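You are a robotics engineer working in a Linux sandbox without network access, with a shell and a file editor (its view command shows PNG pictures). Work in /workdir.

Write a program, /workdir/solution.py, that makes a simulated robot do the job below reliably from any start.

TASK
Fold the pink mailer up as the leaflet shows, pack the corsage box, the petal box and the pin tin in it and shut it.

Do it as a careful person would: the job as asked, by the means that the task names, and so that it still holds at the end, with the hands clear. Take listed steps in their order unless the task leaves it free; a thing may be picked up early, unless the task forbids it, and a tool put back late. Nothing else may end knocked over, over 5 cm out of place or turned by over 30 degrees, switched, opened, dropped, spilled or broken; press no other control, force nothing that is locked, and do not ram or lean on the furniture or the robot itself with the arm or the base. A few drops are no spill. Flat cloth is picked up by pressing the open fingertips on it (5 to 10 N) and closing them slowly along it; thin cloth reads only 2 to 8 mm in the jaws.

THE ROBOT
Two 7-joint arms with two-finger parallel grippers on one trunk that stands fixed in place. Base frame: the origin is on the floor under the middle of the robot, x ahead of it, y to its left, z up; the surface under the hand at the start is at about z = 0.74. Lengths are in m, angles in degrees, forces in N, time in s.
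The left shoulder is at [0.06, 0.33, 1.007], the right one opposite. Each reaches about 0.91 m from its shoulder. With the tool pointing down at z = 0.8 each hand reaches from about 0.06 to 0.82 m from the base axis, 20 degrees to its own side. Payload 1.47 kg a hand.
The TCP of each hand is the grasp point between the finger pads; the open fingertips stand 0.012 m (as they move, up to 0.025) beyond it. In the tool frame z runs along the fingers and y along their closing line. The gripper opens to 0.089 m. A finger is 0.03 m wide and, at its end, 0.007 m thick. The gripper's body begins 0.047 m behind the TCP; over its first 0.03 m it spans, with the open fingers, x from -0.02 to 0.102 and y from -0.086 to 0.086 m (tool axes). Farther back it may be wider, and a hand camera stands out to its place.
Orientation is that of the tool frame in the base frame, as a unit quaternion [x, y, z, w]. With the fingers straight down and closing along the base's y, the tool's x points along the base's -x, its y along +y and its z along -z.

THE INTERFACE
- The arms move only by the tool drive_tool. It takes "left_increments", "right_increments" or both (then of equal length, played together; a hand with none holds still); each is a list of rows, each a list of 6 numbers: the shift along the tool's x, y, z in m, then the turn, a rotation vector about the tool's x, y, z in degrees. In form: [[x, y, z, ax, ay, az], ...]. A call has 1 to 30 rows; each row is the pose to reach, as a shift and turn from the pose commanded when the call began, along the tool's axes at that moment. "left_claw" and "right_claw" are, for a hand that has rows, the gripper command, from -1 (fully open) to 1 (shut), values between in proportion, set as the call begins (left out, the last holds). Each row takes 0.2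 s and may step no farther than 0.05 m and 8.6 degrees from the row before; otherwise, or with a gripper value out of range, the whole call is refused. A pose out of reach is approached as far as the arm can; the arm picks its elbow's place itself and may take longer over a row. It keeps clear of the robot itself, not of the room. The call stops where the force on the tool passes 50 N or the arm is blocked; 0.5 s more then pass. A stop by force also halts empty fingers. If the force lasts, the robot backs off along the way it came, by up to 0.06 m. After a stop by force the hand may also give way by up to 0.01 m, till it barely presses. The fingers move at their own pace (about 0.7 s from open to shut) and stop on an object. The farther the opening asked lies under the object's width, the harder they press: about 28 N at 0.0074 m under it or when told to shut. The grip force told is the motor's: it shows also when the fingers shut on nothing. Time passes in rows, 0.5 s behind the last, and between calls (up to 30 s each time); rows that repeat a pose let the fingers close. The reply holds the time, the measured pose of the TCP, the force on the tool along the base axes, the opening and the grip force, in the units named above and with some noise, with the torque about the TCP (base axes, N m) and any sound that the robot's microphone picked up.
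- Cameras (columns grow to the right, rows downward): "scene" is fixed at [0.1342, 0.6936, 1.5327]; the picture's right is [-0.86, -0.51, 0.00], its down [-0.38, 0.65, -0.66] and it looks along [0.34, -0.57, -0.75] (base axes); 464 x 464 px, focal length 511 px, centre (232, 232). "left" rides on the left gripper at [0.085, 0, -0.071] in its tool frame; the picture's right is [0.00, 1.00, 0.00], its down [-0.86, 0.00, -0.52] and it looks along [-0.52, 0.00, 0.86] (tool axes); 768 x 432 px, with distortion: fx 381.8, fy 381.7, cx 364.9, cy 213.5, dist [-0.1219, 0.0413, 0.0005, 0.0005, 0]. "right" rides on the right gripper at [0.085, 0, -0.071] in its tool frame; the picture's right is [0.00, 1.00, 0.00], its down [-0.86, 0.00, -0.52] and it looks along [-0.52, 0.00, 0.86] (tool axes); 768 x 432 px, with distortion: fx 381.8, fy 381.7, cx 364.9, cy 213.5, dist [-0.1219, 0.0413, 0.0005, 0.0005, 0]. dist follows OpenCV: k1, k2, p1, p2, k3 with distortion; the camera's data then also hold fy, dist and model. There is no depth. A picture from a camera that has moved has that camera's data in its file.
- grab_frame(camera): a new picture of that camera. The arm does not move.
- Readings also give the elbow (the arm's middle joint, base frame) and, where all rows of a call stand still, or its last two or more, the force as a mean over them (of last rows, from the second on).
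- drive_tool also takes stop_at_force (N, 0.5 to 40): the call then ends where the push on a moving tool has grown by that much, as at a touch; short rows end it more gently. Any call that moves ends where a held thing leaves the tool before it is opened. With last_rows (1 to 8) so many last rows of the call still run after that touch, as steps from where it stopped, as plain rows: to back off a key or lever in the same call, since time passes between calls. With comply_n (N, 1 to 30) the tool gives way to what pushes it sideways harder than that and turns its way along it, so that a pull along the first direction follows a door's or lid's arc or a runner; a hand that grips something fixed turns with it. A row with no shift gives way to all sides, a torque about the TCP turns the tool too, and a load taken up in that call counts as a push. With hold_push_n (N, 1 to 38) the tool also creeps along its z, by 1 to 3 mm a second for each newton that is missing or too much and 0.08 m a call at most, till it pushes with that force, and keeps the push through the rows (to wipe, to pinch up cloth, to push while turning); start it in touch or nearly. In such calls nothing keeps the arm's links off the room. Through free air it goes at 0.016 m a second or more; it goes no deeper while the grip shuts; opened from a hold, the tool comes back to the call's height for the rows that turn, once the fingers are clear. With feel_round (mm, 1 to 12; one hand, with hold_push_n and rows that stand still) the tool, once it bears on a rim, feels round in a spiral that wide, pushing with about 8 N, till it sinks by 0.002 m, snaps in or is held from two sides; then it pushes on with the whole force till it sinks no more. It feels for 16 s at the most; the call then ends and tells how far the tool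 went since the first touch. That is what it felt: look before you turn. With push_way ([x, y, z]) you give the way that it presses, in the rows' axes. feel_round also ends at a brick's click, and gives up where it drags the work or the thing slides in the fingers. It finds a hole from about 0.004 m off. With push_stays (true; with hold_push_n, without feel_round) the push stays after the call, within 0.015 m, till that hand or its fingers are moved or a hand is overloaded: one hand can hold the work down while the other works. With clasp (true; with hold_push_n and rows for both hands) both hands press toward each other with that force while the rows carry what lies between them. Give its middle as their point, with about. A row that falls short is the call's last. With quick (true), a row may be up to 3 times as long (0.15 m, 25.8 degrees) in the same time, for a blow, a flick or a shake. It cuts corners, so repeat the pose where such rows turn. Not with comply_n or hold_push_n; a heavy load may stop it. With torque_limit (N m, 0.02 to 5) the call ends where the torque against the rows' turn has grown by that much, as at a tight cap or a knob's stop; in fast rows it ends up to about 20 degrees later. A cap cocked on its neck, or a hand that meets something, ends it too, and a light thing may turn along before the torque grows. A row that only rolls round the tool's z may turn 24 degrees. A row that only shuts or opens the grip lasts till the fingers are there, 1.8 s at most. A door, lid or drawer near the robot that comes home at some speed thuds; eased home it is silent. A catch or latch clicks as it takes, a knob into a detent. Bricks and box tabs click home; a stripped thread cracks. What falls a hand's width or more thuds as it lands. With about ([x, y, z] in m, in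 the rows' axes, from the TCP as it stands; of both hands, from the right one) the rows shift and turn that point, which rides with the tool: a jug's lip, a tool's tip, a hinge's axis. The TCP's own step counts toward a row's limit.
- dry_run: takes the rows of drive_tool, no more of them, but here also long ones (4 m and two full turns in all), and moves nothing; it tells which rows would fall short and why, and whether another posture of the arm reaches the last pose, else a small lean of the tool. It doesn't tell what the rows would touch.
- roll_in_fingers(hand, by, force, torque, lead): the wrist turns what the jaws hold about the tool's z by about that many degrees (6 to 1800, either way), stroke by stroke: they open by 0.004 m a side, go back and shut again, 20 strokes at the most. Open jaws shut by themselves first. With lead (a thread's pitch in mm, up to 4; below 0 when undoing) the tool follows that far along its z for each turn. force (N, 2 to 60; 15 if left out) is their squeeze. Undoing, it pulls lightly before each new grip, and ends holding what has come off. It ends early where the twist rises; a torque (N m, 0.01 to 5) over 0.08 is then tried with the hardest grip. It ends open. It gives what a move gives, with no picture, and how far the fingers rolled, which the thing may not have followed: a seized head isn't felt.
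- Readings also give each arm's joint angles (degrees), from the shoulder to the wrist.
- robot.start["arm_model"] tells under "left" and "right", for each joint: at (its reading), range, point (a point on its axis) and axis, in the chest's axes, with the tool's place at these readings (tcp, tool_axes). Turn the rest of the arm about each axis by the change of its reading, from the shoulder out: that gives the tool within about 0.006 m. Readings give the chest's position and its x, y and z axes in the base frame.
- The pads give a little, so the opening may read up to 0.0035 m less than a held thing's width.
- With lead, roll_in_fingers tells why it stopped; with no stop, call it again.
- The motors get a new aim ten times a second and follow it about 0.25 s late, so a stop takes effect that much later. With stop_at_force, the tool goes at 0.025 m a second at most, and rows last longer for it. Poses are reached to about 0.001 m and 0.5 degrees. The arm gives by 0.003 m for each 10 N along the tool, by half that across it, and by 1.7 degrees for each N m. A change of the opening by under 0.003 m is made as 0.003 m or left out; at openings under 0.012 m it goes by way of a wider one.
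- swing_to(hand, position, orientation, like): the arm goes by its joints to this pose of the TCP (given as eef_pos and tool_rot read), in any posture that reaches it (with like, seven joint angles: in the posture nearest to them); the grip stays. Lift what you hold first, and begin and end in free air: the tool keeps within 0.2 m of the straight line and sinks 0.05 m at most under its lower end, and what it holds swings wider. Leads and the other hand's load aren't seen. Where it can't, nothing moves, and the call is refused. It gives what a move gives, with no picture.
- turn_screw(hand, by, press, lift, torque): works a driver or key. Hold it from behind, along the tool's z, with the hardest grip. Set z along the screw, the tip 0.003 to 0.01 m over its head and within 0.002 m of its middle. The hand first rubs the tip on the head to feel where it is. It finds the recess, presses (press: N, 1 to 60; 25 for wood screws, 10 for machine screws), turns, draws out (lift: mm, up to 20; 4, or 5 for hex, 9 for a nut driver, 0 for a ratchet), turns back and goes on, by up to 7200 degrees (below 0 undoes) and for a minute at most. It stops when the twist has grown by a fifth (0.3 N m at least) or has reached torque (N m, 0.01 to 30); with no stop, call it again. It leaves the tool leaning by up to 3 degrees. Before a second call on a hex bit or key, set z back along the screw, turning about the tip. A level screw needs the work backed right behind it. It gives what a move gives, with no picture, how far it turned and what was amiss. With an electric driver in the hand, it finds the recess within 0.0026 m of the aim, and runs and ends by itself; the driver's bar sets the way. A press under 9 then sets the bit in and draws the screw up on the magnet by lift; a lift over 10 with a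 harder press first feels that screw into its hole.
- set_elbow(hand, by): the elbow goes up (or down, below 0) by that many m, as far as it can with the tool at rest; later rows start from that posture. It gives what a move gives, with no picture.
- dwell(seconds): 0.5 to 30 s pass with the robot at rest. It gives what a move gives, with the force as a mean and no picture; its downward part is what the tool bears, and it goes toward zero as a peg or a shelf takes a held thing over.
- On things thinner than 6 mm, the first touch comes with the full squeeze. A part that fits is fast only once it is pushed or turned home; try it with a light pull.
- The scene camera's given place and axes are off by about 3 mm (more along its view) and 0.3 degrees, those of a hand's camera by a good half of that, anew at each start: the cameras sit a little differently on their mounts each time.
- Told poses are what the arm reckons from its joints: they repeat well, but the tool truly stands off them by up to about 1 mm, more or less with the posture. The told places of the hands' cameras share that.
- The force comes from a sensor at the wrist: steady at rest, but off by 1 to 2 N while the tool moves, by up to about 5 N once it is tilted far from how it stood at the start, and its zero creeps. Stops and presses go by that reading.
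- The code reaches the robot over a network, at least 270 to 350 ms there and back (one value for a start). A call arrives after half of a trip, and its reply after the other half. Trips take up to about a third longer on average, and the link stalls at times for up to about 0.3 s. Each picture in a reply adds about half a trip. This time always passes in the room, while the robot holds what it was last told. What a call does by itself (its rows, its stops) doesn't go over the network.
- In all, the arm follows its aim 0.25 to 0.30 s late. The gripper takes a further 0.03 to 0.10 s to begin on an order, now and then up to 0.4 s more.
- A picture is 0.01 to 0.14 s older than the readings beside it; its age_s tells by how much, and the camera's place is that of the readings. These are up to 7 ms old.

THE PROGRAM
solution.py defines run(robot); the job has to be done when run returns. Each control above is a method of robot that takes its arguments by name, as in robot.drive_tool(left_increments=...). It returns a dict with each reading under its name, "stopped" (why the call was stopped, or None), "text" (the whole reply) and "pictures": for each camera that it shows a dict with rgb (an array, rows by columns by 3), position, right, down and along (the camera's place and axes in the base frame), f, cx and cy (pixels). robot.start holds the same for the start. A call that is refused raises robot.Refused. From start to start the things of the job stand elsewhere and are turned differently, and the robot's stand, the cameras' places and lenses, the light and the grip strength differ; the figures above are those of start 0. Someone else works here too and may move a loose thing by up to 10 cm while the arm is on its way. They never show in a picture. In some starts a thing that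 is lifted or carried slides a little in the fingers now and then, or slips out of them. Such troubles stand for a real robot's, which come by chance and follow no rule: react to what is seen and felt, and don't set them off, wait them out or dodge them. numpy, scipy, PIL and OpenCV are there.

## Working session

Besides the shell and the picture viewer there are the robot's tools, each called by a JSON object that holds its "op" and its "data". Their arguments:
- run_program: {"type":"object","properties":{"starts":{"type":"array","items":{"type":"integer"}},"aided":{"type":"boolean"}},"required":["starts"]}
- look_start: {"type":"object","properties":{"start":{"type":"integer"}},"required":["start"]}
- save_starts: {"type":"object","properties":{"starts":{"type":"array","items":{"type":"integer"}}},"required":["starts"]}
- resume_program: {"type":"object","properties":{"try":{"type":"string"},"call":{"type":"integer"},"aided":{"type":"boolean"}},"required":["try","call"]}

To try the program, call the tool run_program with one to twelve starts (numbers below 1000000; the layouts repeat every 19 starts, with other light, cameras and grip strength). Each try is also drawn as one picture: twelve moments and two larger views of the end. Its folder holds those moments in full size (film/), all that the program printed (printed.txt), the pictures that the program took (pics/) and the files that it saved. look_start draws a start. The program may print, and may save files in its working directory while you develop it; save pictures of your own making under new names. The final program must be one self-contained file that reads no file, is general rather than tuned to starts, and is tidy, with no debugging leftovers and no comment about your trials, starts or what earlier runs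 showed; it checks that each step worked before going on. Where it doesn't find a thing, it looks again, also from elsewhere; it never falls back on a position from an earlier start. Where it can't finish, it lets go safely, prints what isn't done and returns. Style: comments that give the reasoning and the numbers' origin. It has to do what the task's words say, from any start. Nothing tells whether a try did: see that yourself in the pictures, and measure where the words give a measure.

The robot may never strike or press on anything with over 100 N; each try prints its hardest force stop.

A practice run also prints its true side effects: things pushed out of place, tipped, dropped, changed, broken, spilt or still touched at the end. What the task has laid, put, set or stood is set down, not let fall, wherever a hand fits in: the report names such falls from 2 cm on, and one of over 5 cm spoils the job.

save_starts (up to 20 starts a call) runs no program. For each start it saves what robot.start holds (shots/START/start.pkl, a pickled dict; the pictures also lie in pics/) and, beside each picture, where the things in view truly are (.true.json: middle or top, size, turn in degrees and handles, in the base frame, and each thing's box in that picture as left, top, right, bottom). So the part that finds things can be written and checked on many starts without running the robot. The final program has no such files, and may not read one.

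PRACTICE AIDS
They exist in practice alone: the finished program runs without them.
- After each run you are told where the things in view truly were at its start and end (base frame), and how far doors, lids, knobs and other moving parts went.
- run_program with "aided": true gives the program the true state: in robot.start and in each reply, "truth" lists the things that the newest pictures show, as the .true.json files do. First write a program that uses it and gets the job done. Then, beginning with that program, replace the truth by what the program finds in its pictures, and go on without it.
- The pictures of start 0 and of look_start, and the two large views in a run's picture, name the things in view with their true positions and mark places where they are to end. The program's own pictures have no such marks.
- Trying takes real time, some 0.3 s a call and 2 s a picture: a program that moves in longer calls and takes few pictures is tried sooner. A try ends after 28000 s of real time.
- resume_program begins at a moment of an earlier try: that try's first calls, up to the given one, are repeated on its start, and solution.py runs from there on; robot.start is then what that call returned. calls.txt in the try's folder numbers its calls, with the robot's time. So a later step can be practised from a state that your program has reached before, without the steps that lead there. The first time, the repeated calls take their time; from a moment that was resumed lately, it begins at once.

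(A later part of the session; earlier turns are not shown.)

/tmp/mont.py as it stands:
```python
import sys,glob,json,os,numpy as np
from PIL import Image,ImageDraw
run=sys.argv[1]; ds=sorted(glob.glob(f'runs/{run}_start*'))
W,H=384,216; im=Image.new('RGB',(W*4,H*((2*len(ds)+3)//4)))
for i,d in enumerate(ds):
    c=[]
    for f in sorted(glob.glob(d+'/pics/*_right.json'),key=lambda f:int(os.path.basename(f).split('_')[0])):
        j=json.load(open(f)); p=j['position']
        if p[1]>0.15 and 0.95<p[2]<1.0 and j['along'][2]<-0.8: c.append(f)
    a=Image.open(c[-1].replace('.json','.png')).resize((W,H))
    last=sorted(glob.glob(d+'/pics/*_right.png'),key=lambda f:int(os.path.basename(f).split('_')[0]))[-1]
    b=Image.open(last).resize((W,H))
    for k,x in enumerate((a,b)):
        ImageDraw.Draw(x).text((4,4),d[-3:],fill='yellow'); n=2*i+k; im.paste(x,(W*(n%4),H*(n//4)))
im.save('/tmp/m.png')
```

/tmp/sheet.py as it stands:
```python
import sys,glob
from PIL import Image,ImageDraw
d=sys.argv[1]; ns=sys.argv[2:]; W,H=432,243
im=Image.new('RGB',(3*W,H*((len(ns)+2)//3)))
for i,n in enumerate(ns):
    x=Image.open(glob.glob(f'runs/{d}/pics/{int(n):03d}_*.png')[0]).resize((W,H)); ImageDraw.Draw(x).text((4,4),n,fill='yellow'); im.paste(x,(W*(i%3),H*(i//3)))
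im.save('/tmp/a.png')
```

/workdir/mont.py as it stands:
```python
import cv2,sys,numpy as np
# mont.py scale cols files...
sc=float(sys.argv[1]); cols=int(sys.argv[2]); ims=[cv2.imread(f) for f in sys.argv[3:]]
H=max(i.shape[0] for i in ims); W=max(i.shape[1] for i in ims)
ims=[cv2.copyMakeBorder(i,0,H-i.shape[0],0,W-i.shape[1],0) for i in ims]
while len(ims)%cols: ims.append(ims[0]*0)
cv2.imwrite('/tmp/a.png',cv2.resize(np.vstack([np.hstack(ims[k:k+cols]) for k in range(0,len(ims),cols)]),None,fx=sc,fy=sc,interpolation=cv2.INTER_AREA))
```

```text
truly, parts that move: pink mailer front wall turns from 90 (shut) to 0 (open) degrees: 0 at the start, 0 to 161.3 on the way, 89.7 at the end; pink mailer left front ear turns from 90 (shut) to 0 (open) degrees: -0 at the start, -78.5 to 162.2 on the way, 89.5 at the end; pink mailer left outer wall turns from 90 (shut) to 0 (open) degrees: 0 at the start, 0 to 90.4 on the way, 89.6 at the end; pink mailer left wall top turns from 90 (shut) to 0 (open) degrees: 0 at the start, 0 to 98.7 on the way, 93.4 at the end; pink mailer right front ear turns from 90 (shut) to 0 (open) degrees: -0 at the start, -78.5 to 163.5 on the way, 89.5 at the end; pink mailer back wall turns from 90 (shut) to 0 (open) degrees: -0 at the start, -0.1 to 163.4 on the way, 90.7 at the end; pink mailer right outer wall turns from 90 (shut) to 0 (open) degrees: 0 at the start, -0.4 to 90.4 on the way, 89.6 at the end; pink mailer left back ear turns from 90 (shut) to 0 (open) degrees: 0 at the start, -78.8 to 163.8 on the way, 89.5 at the end
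The mailer is folded, packed and shut.

start 202: the program ran to its end; ended at 741 s after 351 calls; force stops 0; side effects: none; picture: runs/130_start202/film.png
truly, at the start (base frame, m): pink mailer middle [0.388, 0.128, 0.741], turned -61.0 degrees; corsage box middle [0.395, -0.389, 0.756], turned -170.0 degrees; pink mailer inside top [0.391, 0.13, 0.743], turned -61.0 degrees; petal box middle [0.38, -0.306, 0.755], turned -170.0 degrees; pin tin middle [0.365, -0.222, 0.754], turned -170.0 degrees; order board middle [0.38, -0.306, 0.743], turned -170.0 degrees; pink mailer front wall middle [0.307, 0.083, 0.741], turned to 0.0 degrees (shut 90.0, open 0.0); pink mailer back wall middle [0.469, 0.173, 0.741], turned to -0.0 degrees (shut 90.0, open 0.0); pink mailer right outer wall middle [0.453, 0.01, 0.741], turned to 0.0 degrees (shut 90.0, open 0.0); pink mailer right front ear middle [0.37, -0.028, 0.741], turned to -0.0 degrees (shut 90.0, open 0.0); pink mailer right wall top middle [0.47, -0.02, 0.741], turned to 0.0 degrees (shut 90.0, open 0.0); pink mailer left outer wall middle [0.322, 0.246, 0.741], turned to 0.0 degrees (shut 90.0, open 0.0); pink mailer right back ear middle [0.53, 0.061, 0.741], turned to 0.0 degrees (shut 90.0, open 0.0); pink mailer left front ear middle [0.245, 0.195, 0.741], turned to -0.0 degrees (shut 90.0, open 0.0); pink mailer left back ear middle [0.406, 0.284, 0.741], turned to 0.0 degrees (shut 90.0, open 0.0); pink mailer right inner wall middle [0.487, -0.05, 0.741], turned to 0.0 degrees (shut 90.0, open 0.0)
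truly, at the end (base frame, m): pink mailer left wall top middle [0.444, 0.304, 0.804], turned to 91.4 degrees (shut 90.0, open 0.0); pink mailer left outer wall middle [0.444, 0.307, 0.773], turned to 89.6 degrees (shut 90.0, open 0.0); pink mailer left lid wing middle [0.445, 0.296, 0.779], turned to 89.0 degrees (shut 90.0, open 0.0); pink mailer left inner wall middle [0.445, 0.3, 0.773], turned to 87.9 degrees (shut 90.0, open 0.0); pink mailer right wall top middle [0.448, 0.103, 0.804], turned to 91.8 degrees (shut 90.0, open 0.0); pink mailer lid middle [0.447, 0.204, 0.802], turned to 91.5 degrees (shut 90.0, open 0.0); pink mailer right outer wall middle [0.448, 0.1, 0.773], turned to 89.6 degrees (shut 90.0, open 0.0); pink mailer back wall middle [0.507, 0.205, 0.773], turned to 90.7 degrees (shut 90.0, open 0.0); pink mailer right inner wall middle [0.448, 0.107, 0.773], turned to 87.5 degrees (shut 90.0, open 0.0); pink mailer tuck flap middle [0.388, 0.202, 0.772], turned to 88.1 degrees (shut 90.0, open 0.0); pink mailer front wall middle [0.385, 0.202, 0.773], turned to 89.7 degrees (shut 90.0, open 0.0); pink mailer right lid wing middle [0.449, 0.117, 0.779], turned to 103.1 degrees (shut 90.0, open 0.0); order board middle [0.38, -0.306, 0.743], turned -170.0 degrees
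truly, parts that move: pink mailer front wall turns from 90 (shut) to 0 (open) degrees: 0 at the start, 0 to 160.9 on the way, 89.7 at the end; pink mailer back wall turns from 90 (shut) to 0 (open) degrees: -0 at the start, -0.1 to 162.8 on the way, 90.7 at the end; pink mailer right outer wall turns from 90 (shut) to 0 (open) degrees: 0 at the start, -0.3 to 90.4 on the way, 89.6 at the end; pink mailer right front ear turns from 90 (shut) to 0 (open) degrees: -0 at the start, -77.2 to 165.6 on the way, 89.5 at the end; pink mailer right wall top turns from 90 (shut) to 0 (open) degrees: 0 at the start, 0 to 98.8 on the way, 91.8 at the end; pink mailer left outer wall turns from 90 (shut) to 0 (open) degrees: 0 at the start, 0 to 90.4 on the way, 89.6 at the end; pink mailer right back ear turns from 90 (shut) to 0 (open) degrees: 0 at the start, -78.7 to 160 on the way, 89.6 at the end; pink mailer left front ear turns from 90 (shut) to 0 (open) degrees: -0 at the start, -77.2 to 161.9 on the way, 89.5 at the end
The mailer is folded, packed and shut.

start 203: the program ran to its end; ended at 761 s after 356 calls; force stops 0; side effects: none; picture: runs/130_start203/film.png
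truly, at the start (base frame, m): pink mailer middle [0.403, 0.238, 0.741], turned -34.0 degrees; corsage box middle [0.506, -0.215, 0.756], turned -137.0 degrees; pink mailer inside top [0.405, 0.241, 0.743], turned -34.0 degrees; petal box middle [0.448, -0.153, 0.755], turned -137.0 degrees; pin tin middle [0.39, -0.091, 0.754], turned -137.0 degrees; pink mailer right outer wall middle [0.515, 0.162, 0.741], turned to 0.0 degrees (shut 90.0, open 0.0); pink mailer back wall middle [0.456, 0.315, 0.741], turned to -0.0 degrees (shut 90.0, open 0.0); pink mailer right wall top middle [0.544, 0.142, 0.741], turned to 0.0 degrees (shut 90.0, open 0.0); pink mailer right back ear middle [0.56, 0.242, 0.741], turned to 0.0 degrees (shut 90.0, open 0.0); pink mailer front wall middle [0.351, 0.161, 0.741], turned to 0.0 degrees (shut 90.0, open 0.0); pink mailer right front ear middle [0.457, 0.09, 0.741], turned to -0.0 degrees (shut 90.0, open 0.0); pink mailer right inner wall middle [0.572, 0.123, 0.741], turned to 0.0 degrees (shut 90.0, open 0.0); order board middle [0.448, -0.153, 0.743], turned -137.0 degrees; pink mailer right lid wing middle [0.603, 0.326, 0.741], turned to 0.0 degrees (shut 90.0, open 0.0); pink mailer lid middle [0.507, 0.39, 0.741], turned to 0.0 degrees (shut 90.0, open 0.0); pink mailer left outer wall middle [0.292, 0.313, 0.741], turned to 0.0 degrees (shut 90.0, open 0.0)
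truly, at the end (base frame, m): pink mailer left wall top middle [0.445, 0.305, 0.804], turned to 93.3 degrees (shut 90.0, open 0.0); pink mailer left outer wall middle [0.445, 0.308, 0.773], turned to 89.6 degrees (shut 90.0, open 0.0); pink mailer left lid wing middle [0.446, 0.297, 0.779], turned to 89.0 degrees (shut 90.0, open 0.0); pink mailer left inner wall middle [0.445, 0.301, 0.773], turned to 86.0 degrees (shut 90.0, open 0.0); pink mailer right wall top middle [0.448, 0.105, 0.804], turned to 93.0 degrees (shut 90.0, open 0.0); pink mailer lid middle [0.447, 0.205, 0.802], turned to 91.5 degrees (shut 90.0, open 0.0); pink mailer right outer wall middle [0.448, 0.101, 0.773], turned to 89.6 degrees (shut 90.0, open 0.0); pink mailer tuck flap middle [0.388, 0.204, 0.772], turned to 88.1 degrees (shut 90.0, open 0.0); pink mailer back wall middle [0.508, 0.206, 0.773], turned to 90.7 degrees (shut 90.0, open 0.0); pink mailer front wall middle [0.385, 0.204, 0.773], turned to 89.7 degrees (shut 90.0, open 0.0); pink mailer right inner wall middle [0.448, 0.108, 0.773], turned to 86.4 degrees (shut 90.0, open 0.0); pink mailer right lid wing middle [0.449, 0.118, 0.779], turned to 103.2 degrees (shut 90.0, open 0.0); order board middle [0.448, -0.153, 0.743], turned -137.0 degrees
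truly, parts that move: pink mailer right outer wall turns from 90 (shut) to 0 (open) degrees: 0 at the start, -0.6 to 90.4 on the way, 89.6 at the end; pink mailer back wall turns from 90 (shut) to 0 (open) degrees: -0 at the start, -0.2 to 162.9 on the way, 90.7 at the end; pink mailer right wall top turns from 90 (shut) to 0 (open) degrees: 0 at the start, 0 to 99.3 on the way, 93 at the end; pink mailer right back ear turns from 90 (shut) to 0 (open) degrees: 0 at the start, -41.1 to 158.2 on the way, 89.6 at the end; pink mailer front wall turns from 90 (shut) to 0 (open) degrees: 0 at the start, 0 to 161.1 on the way, 89.7 at the end; pink mailer right front ear turns from 90 (shut) to 0 (open) degrees: -0 at the start, -78.1 to 167.1 on the way, 89.5 at the end; pink mailer right inner wall turns from 90 (shut) to 0 (open) degrees: 0 at the start, 0 to 108.7 on the way, 86.4 at the end; pink mailer right lid wing turns from 90 (shut) to 0 (open) degrees: 0 at the start, 0 to 172 on the way, 103.2 at the end
The mailer is folded, packed and shut.

start 204: the program ran to its end; ended at 697 s after 343 calls; force stops 0; side effects: none; picture: runs/130_start204/film.png
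truly, at the start (base frame, m): pink mailer middle [0.524, 0.228, 0.741], turned -78.0 degrees; corsage box middle [0.531, -0.099, 0.756], turned -46.0 degrees; pink mailer inside top [0.528, 0.229, 0.743], turned -78.0 degrees; petal box middle [0.47, -0.159, 0.755], turned -46.0 degrees; pin tin middle [0.409, -0.218, 0.754], turned -46.0 degrees; order board middle [0.47, -0.159, 0.743], turned -46.0 degrees; pink mailer front wall middle [0.434, 0.208, 0.741], turned to 0.0 degrees (shut 90.0, open 0.0); pink mailer right inner wall middle [0.568, 0.028, 0.741], turned to 0.0 degrees (shut 90.0, open 0.0); pink mailer left front ear middle [0.407, 0.333, 0.741], turned to -0.0 degrees (shut 90.0, open 0.0); pink mailer right wall top middle [0.56, 0.062, 0.741], turned to 0.0 degrees (shut 90.0, open 0.0); pink mailer right front ear middle [0.462, 0.084, 0.741], turned to -0.0 degrees (shut 90.0, open 0.0); pink mailer left outer wall middle [0.495, 0.36, 0.741], turned to 0.0 degrees (shut 90.0, open 0.0); pink mailer left wall top middle [0.488, 0.394, 0.741], turned to 0.0 degrees (shut 90.0, open 0.0); pink mailer right outer wall middle [0.553, 0.096, 0.741], turned to 0.0 degrees (shut 90.0, open 0.0); pink mailer left inner wall middle [0.481, 0.427, 0.741], turned to 0.0 degrees (shut 90.0, open 0.0); pink mailer back wall middle [0.615, 0.248, 0.741], turned to -0.0 degrees (shut 90.0, open 0.0)
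truly, at the end (base frame, m): pink mailer middle [0.444, 0.206, 0.741], turned -88.0 degrees; pink mailer left wall top middle [0.44, 0.306, 0.804], turned to 92.7 degrees (shut 90.0, open 0.0); pink mailer left outer wall middle [0.44, 0.31, 0.773], turned to 89.6 degrees (shut 90.0, open 0.0); pink mailer left lid wing middle [0.441, 0.299, 0.779], turned to 89.0 degrees (shut 90.0, open 0.0); pink mailer left inner wall middle [0.44, 0.303, 0.773], turned to 86.6 degrees (shut 90.0, open 0.0); pink mailer right wall top middle [0.448, 0.106, 0.805], turned to 87.8 degrees (shut 90.0, open 0.0); pink mailer lid middle [0.445, 0.206, 0.802], turned to 91.5 degrees (shut 90.0, open 0.0); pink mailer tuck flap middle [0.385, 0.204, 0.772], turned to 88.1 degrees (shut 90.0, open 0.0); pink mailer front wall middle [0.382, 0.204, 0.773], turned to 89.7 degrees (shut 90.0, open 0.0); pink mailer back wall middle [0.505, 0.209, 0.773], turned to 90.7 degrees (shut 90.0, open 0.0); pink mailer right outer wall middle [0.448, 0.103, 0.773], turned to 89.6 degrees (shut 90.0, open 0.0); pink mailer right inner wall middle [0.448, 0.11, 0.774], turned to 91.5 degrees (shut 90.0, open 0.0); pink mailer right lid wing middle [0.448, 0.12, 0.779], turned to 103.1 degrees (shut 90.0, open 0.0); order board middle [0.47, -0.159, 0.743], turned -46.0 degrees
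truly, parts that move: pink mailer front wall turns from 90 (shut) to 0 (open) degrees: 0 at the start, 0 to 160.8 on the way, 89.7 at the end; pink mailer right inner wall turns from 90 (shut) to 0 (open) degrees: 0 at the start, 0 to 109.4 on the way, 91.5 at the end; pink mailer left front ear turns from 90 (shut) to 0 (open) degrees: -0 at the start, -76.8 to 163.1 on the way, 89.5 at the end; pink mailer right wall top turns from 90 (shut) to 0 (open) degrees: 0 at the start, 0 to 99 on the way, 87.8 at the end; pink mailer right front ear turns from 90 (shut) to 0 (open) degrees: -0 at the start, -76.8 to 163.7 on the way, 89.5 at the end; pink mailer left outer wall turns from 90 (shut) to 0 (open) degrees: 0 at the start, 0 to 90.4 on the way, 89.6 at the end; pink mailer left wall top turns from 90 (shut) to 0 (open) degrees: 0 at the start, 0 to 99 on the way, 92.7 at the end; pink mailer right outer wall turns from 90 (shut) to 0 (open) degrees: 0 at the start, 0 to 90.4 on the way, 89.6 at the end
The mailer is folded, packed and shut.

start 205: the program ran to its end; ended at 754 s after 371 calls; force stops 0; side effects: none; picture: runs/130_start205/film.png
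truly, at the start (base frame, m): pink mailer middle [0.444, 0.236, 0.741], turned -97.0 degrees; corsage box middle [0.436, -0.087, 0.756], turned 35.0 degrees; pink mailer inside top [0.448, 0.236, 0.743], turned -97.0 degrees; petal box middle [0.486, -0.156, 0.755], turned 35.0 degrees; pin tin middle [0.535, -0.226, 0.754], turned 35.0 degrees; order board middle [0.486, -0.156, 0.743], turned 35.0 degrees; pink mailer right outer wall middle [0.427, 0.102, 0.741], turned to 0.0 degrees (shut 90.0, open 0.0); pink mailer front wall middle [0.353, 0.248, 0.741], turned to 0.0 degrees (shut 90.0, open 0.0); pink mailer right front ear middle [0.337, 0.122, 0.741], turned to -0.0 degrees (shut 90.0, open 0.0); pink mailer back wall middle [0.537, 0.224, 0.741], turned to -0.0 degrees (shut 90.0, open 0.0); pink mailer right wall top middle [0.422, 0.068, 0.741], turned to 0.0 degrees (shut 90.0, open 0.0); pink mailer right back ear middle [0.519, 0.098, 0.741], turned to 0.0 degrees (shut 90.0, open 0.0); pink mailer right inner wall middle [0.418, 0.034, 0.741], turned to 0.0 degrees (shut 90.0, open 0.0); pink mailer left outer wall middle [0.462, 0.37, 0.741], turned to 0.0 degrees (shut 90.0, open 0.0); pink mailer left front ear middle [0.37, 0.374, 0.741], turned to -0.0 degrees (shut 90.0, open 0.0); pink mailer lid middle [0.627, 0.212, 0.741], turned to -0.0 degrees (shut 90.0, open 0.0)
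truly, at the end (base frame, m): pink mailer left wall top middle [0.443, 0.304, 0.804], turned to 92.1 degrees (shut 90.0, open 0.0); pink mailer left outer wall middle [0.443, 0.307, 0.773], turned to 89.6 degrees (shut 90.0, open 0.0); pink mailer left lid wing middle [0.444, 0.296, 0.779], turned to 89.0 degrees (shut 90.0, open 0.0); pink mailer left inner wall middle [0.443, 0.3, 0.773], turned to 87.3 degrees (shut 90.0, open 0.0); pink mailer right wall top middle [0.445, 0.103, 0.804], turned to 92.5 degrees (shut 90.0, open 0.0); pink mailer lid middle [0.445, 0.204, 0.802], turned to 91.5 degrees (shut 90.0, open 0.0); pink mailer right outer wall middle [0.445, 0.1, 0.773], turned to 89.6 degrees (shut 90.0, open 0.0); pink mailer tuck flap middle [0.385, 0.203, 0.772], turned to 88.1 degrees (shut 90.0, open 0.0); pink mailer front wall middle [0.382, 0.203, 0.773], turned to 89.7 degrees (shut 90.0, open 0.0); pink mailer back wall middle [0.505, 0.204, 0.773], turned to 90.7 degrees (shut 90.0, open 0.0); pink mailer right inner wall middle [0.445, 0.107, 0.773], turned to 86.8 degrees (shut 90.0, open 0.0); pink mailer right lid wing middle [0.446, 0.117, 0.779], turned to 103.1 degrees (shut 90.0, open 0.0); order board middle [0.486, -0.156, 0.743], turned 35.0 degrees
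truly, parts that move: pink mailer right outer wall turns from 90 (shut) to 0 (open) degrees: 0 at the start, -0.3 to 90.4 on the way, 89.6 at the end; pink mailer front wall turns from 90 (shut) to 0 (open) degrees: 0 at the start, 0 to 160.8 on the way, 89.7 at the end; pink mailer right front ear turns from 90 (shut) to 0 (open) degrees: -0 at the start, -76.8 to 163.1 on the way, 89.5 at the end; pink mailer back wall turns from 90 (shut) to 0 (open) degrees: -0 at the start, -0.2 to 162.6 on the way, 90.7 at the end; pink mailer right wall top turns from 90 (shut) to 0 (open) degrees: 0 at the start, 0 to 98.8 on the way, 92.5 at the end; pink mailer right back ear turns from 90 (shut) to 0 (open) degrees: 0 at the start, -38.7 to 157.6 on the way, 89.5 at the end; pink mailer right inner wall turns from 90 (shut) to 0 (open) degrees: 0 at the start, 0 to 109.1 on the way, 86.8 at the end; pink mailer left outer wall turns from 90 (shut) to 0 (open) degrees: 0 at the start, 0 to 90.4 on the way, 89.6 at the end
packing the pin tin: stopped in row 5 (right hand): the held thing left the tool; the commanded pose is now the measured one; looking again
packing the pin tin: trying again
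The mailer is folded, packed and shut.
```

```bash
cd /workdir; cmp solution.py solution_130.py && python /tmp/mont.py 130; for r in 197 205; do echo $r; ls runs/130_start$r/pics/*right.png | xargs -n1 basename | awk -F_ '$1>270{printf "%s ", $1}'; echo; done
```

```text
197
271 284 288 301 306 319 323 330 345 350 357 392 407 415 
205
277 290 294 307 311 323 330 335 339 342 354 360 394 409 419 
```

View /tmp/m.png

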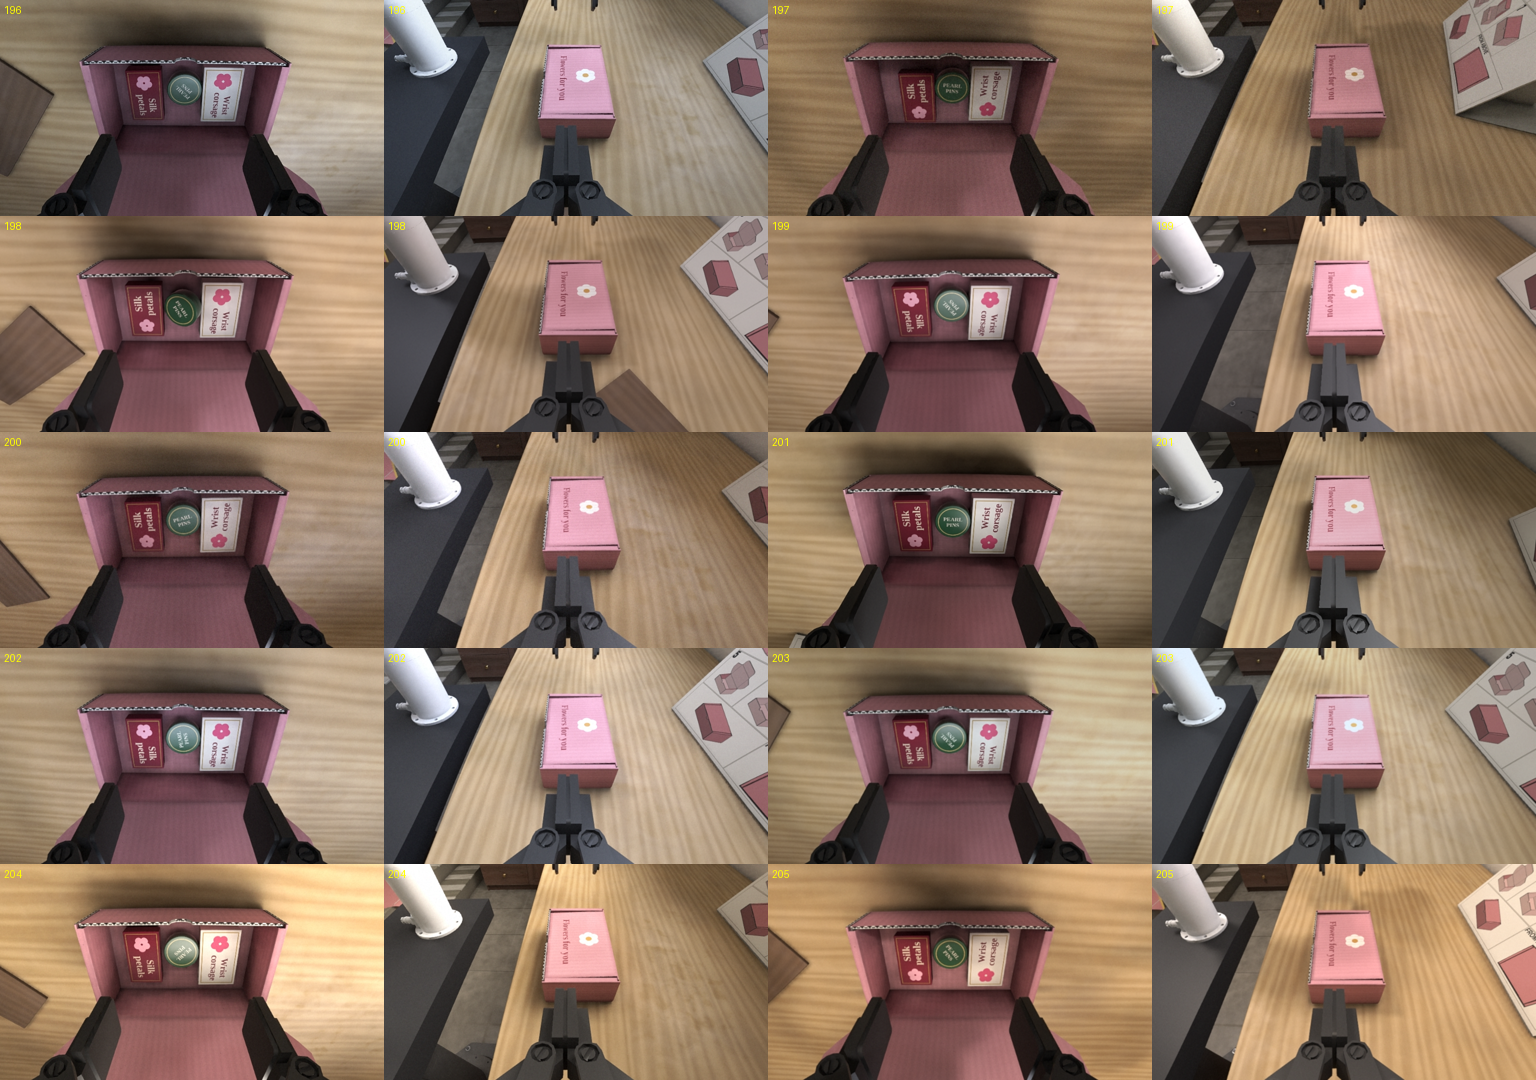

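```bash
cd /workdir; python /tmp/sheet.py 130_start197 306 319 323 330 345 350; cp /tmp/a.png /tmp/b.png; python /tmp/sheet.py 130_start205 311 339 342; python -c "
from PIL import Image
a,b=Image.open('/tmp/b.png'),Image.open('/tmp/a.png'); im=Image.new('RGB',(a.width,a.height+b.height)); im.paste(a,(0,0)); im.paste(b,(0,a.height)); im.save('/tmp/a.png')"; grep -nE "open\(|pickle|truth|start [0-9]|TODO|debug" solution.py | head
```

```text
(no output)
```

View /tmp/a.png

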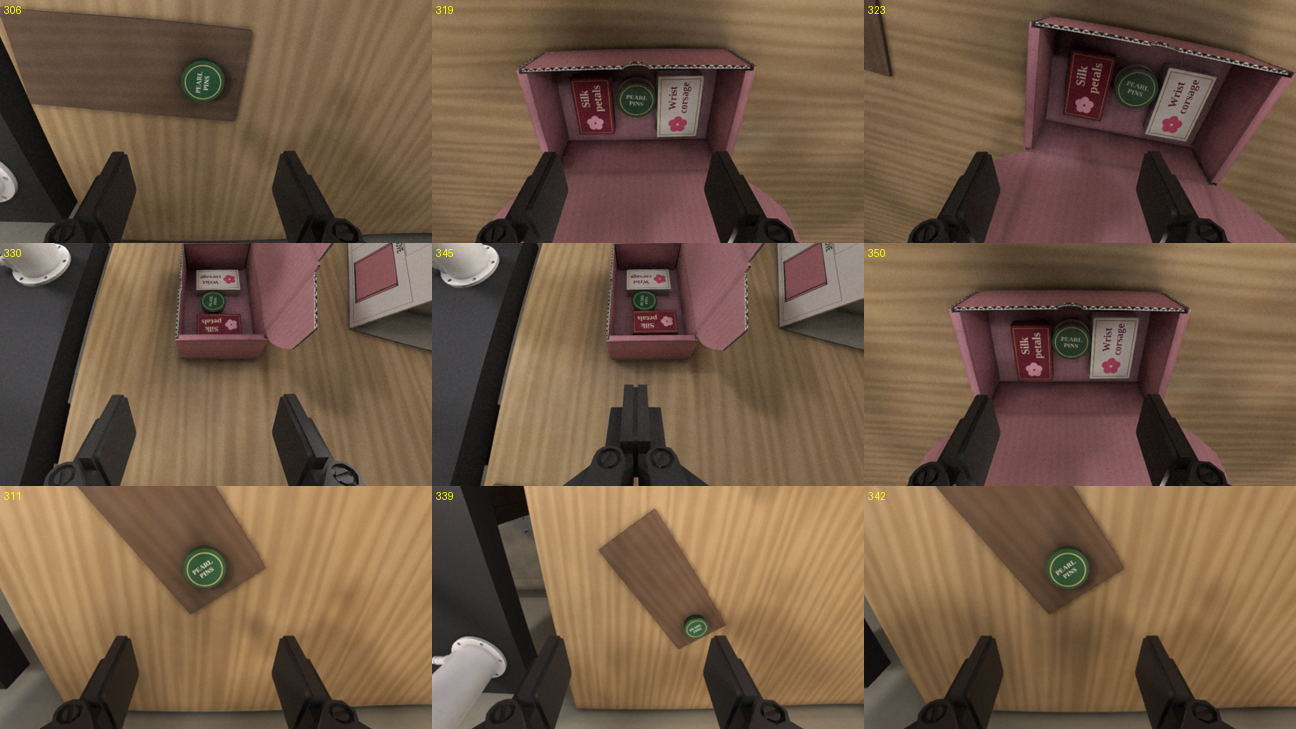

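```bash
cd /workdir && cmp solution.py solution_130.py && python -m py_compile solution.py && wc -l solution.py && grep -nE "open\(|pickle|truth|imwrite|\.save\(" solution.py | head
```

```text
2079 solution.py
```

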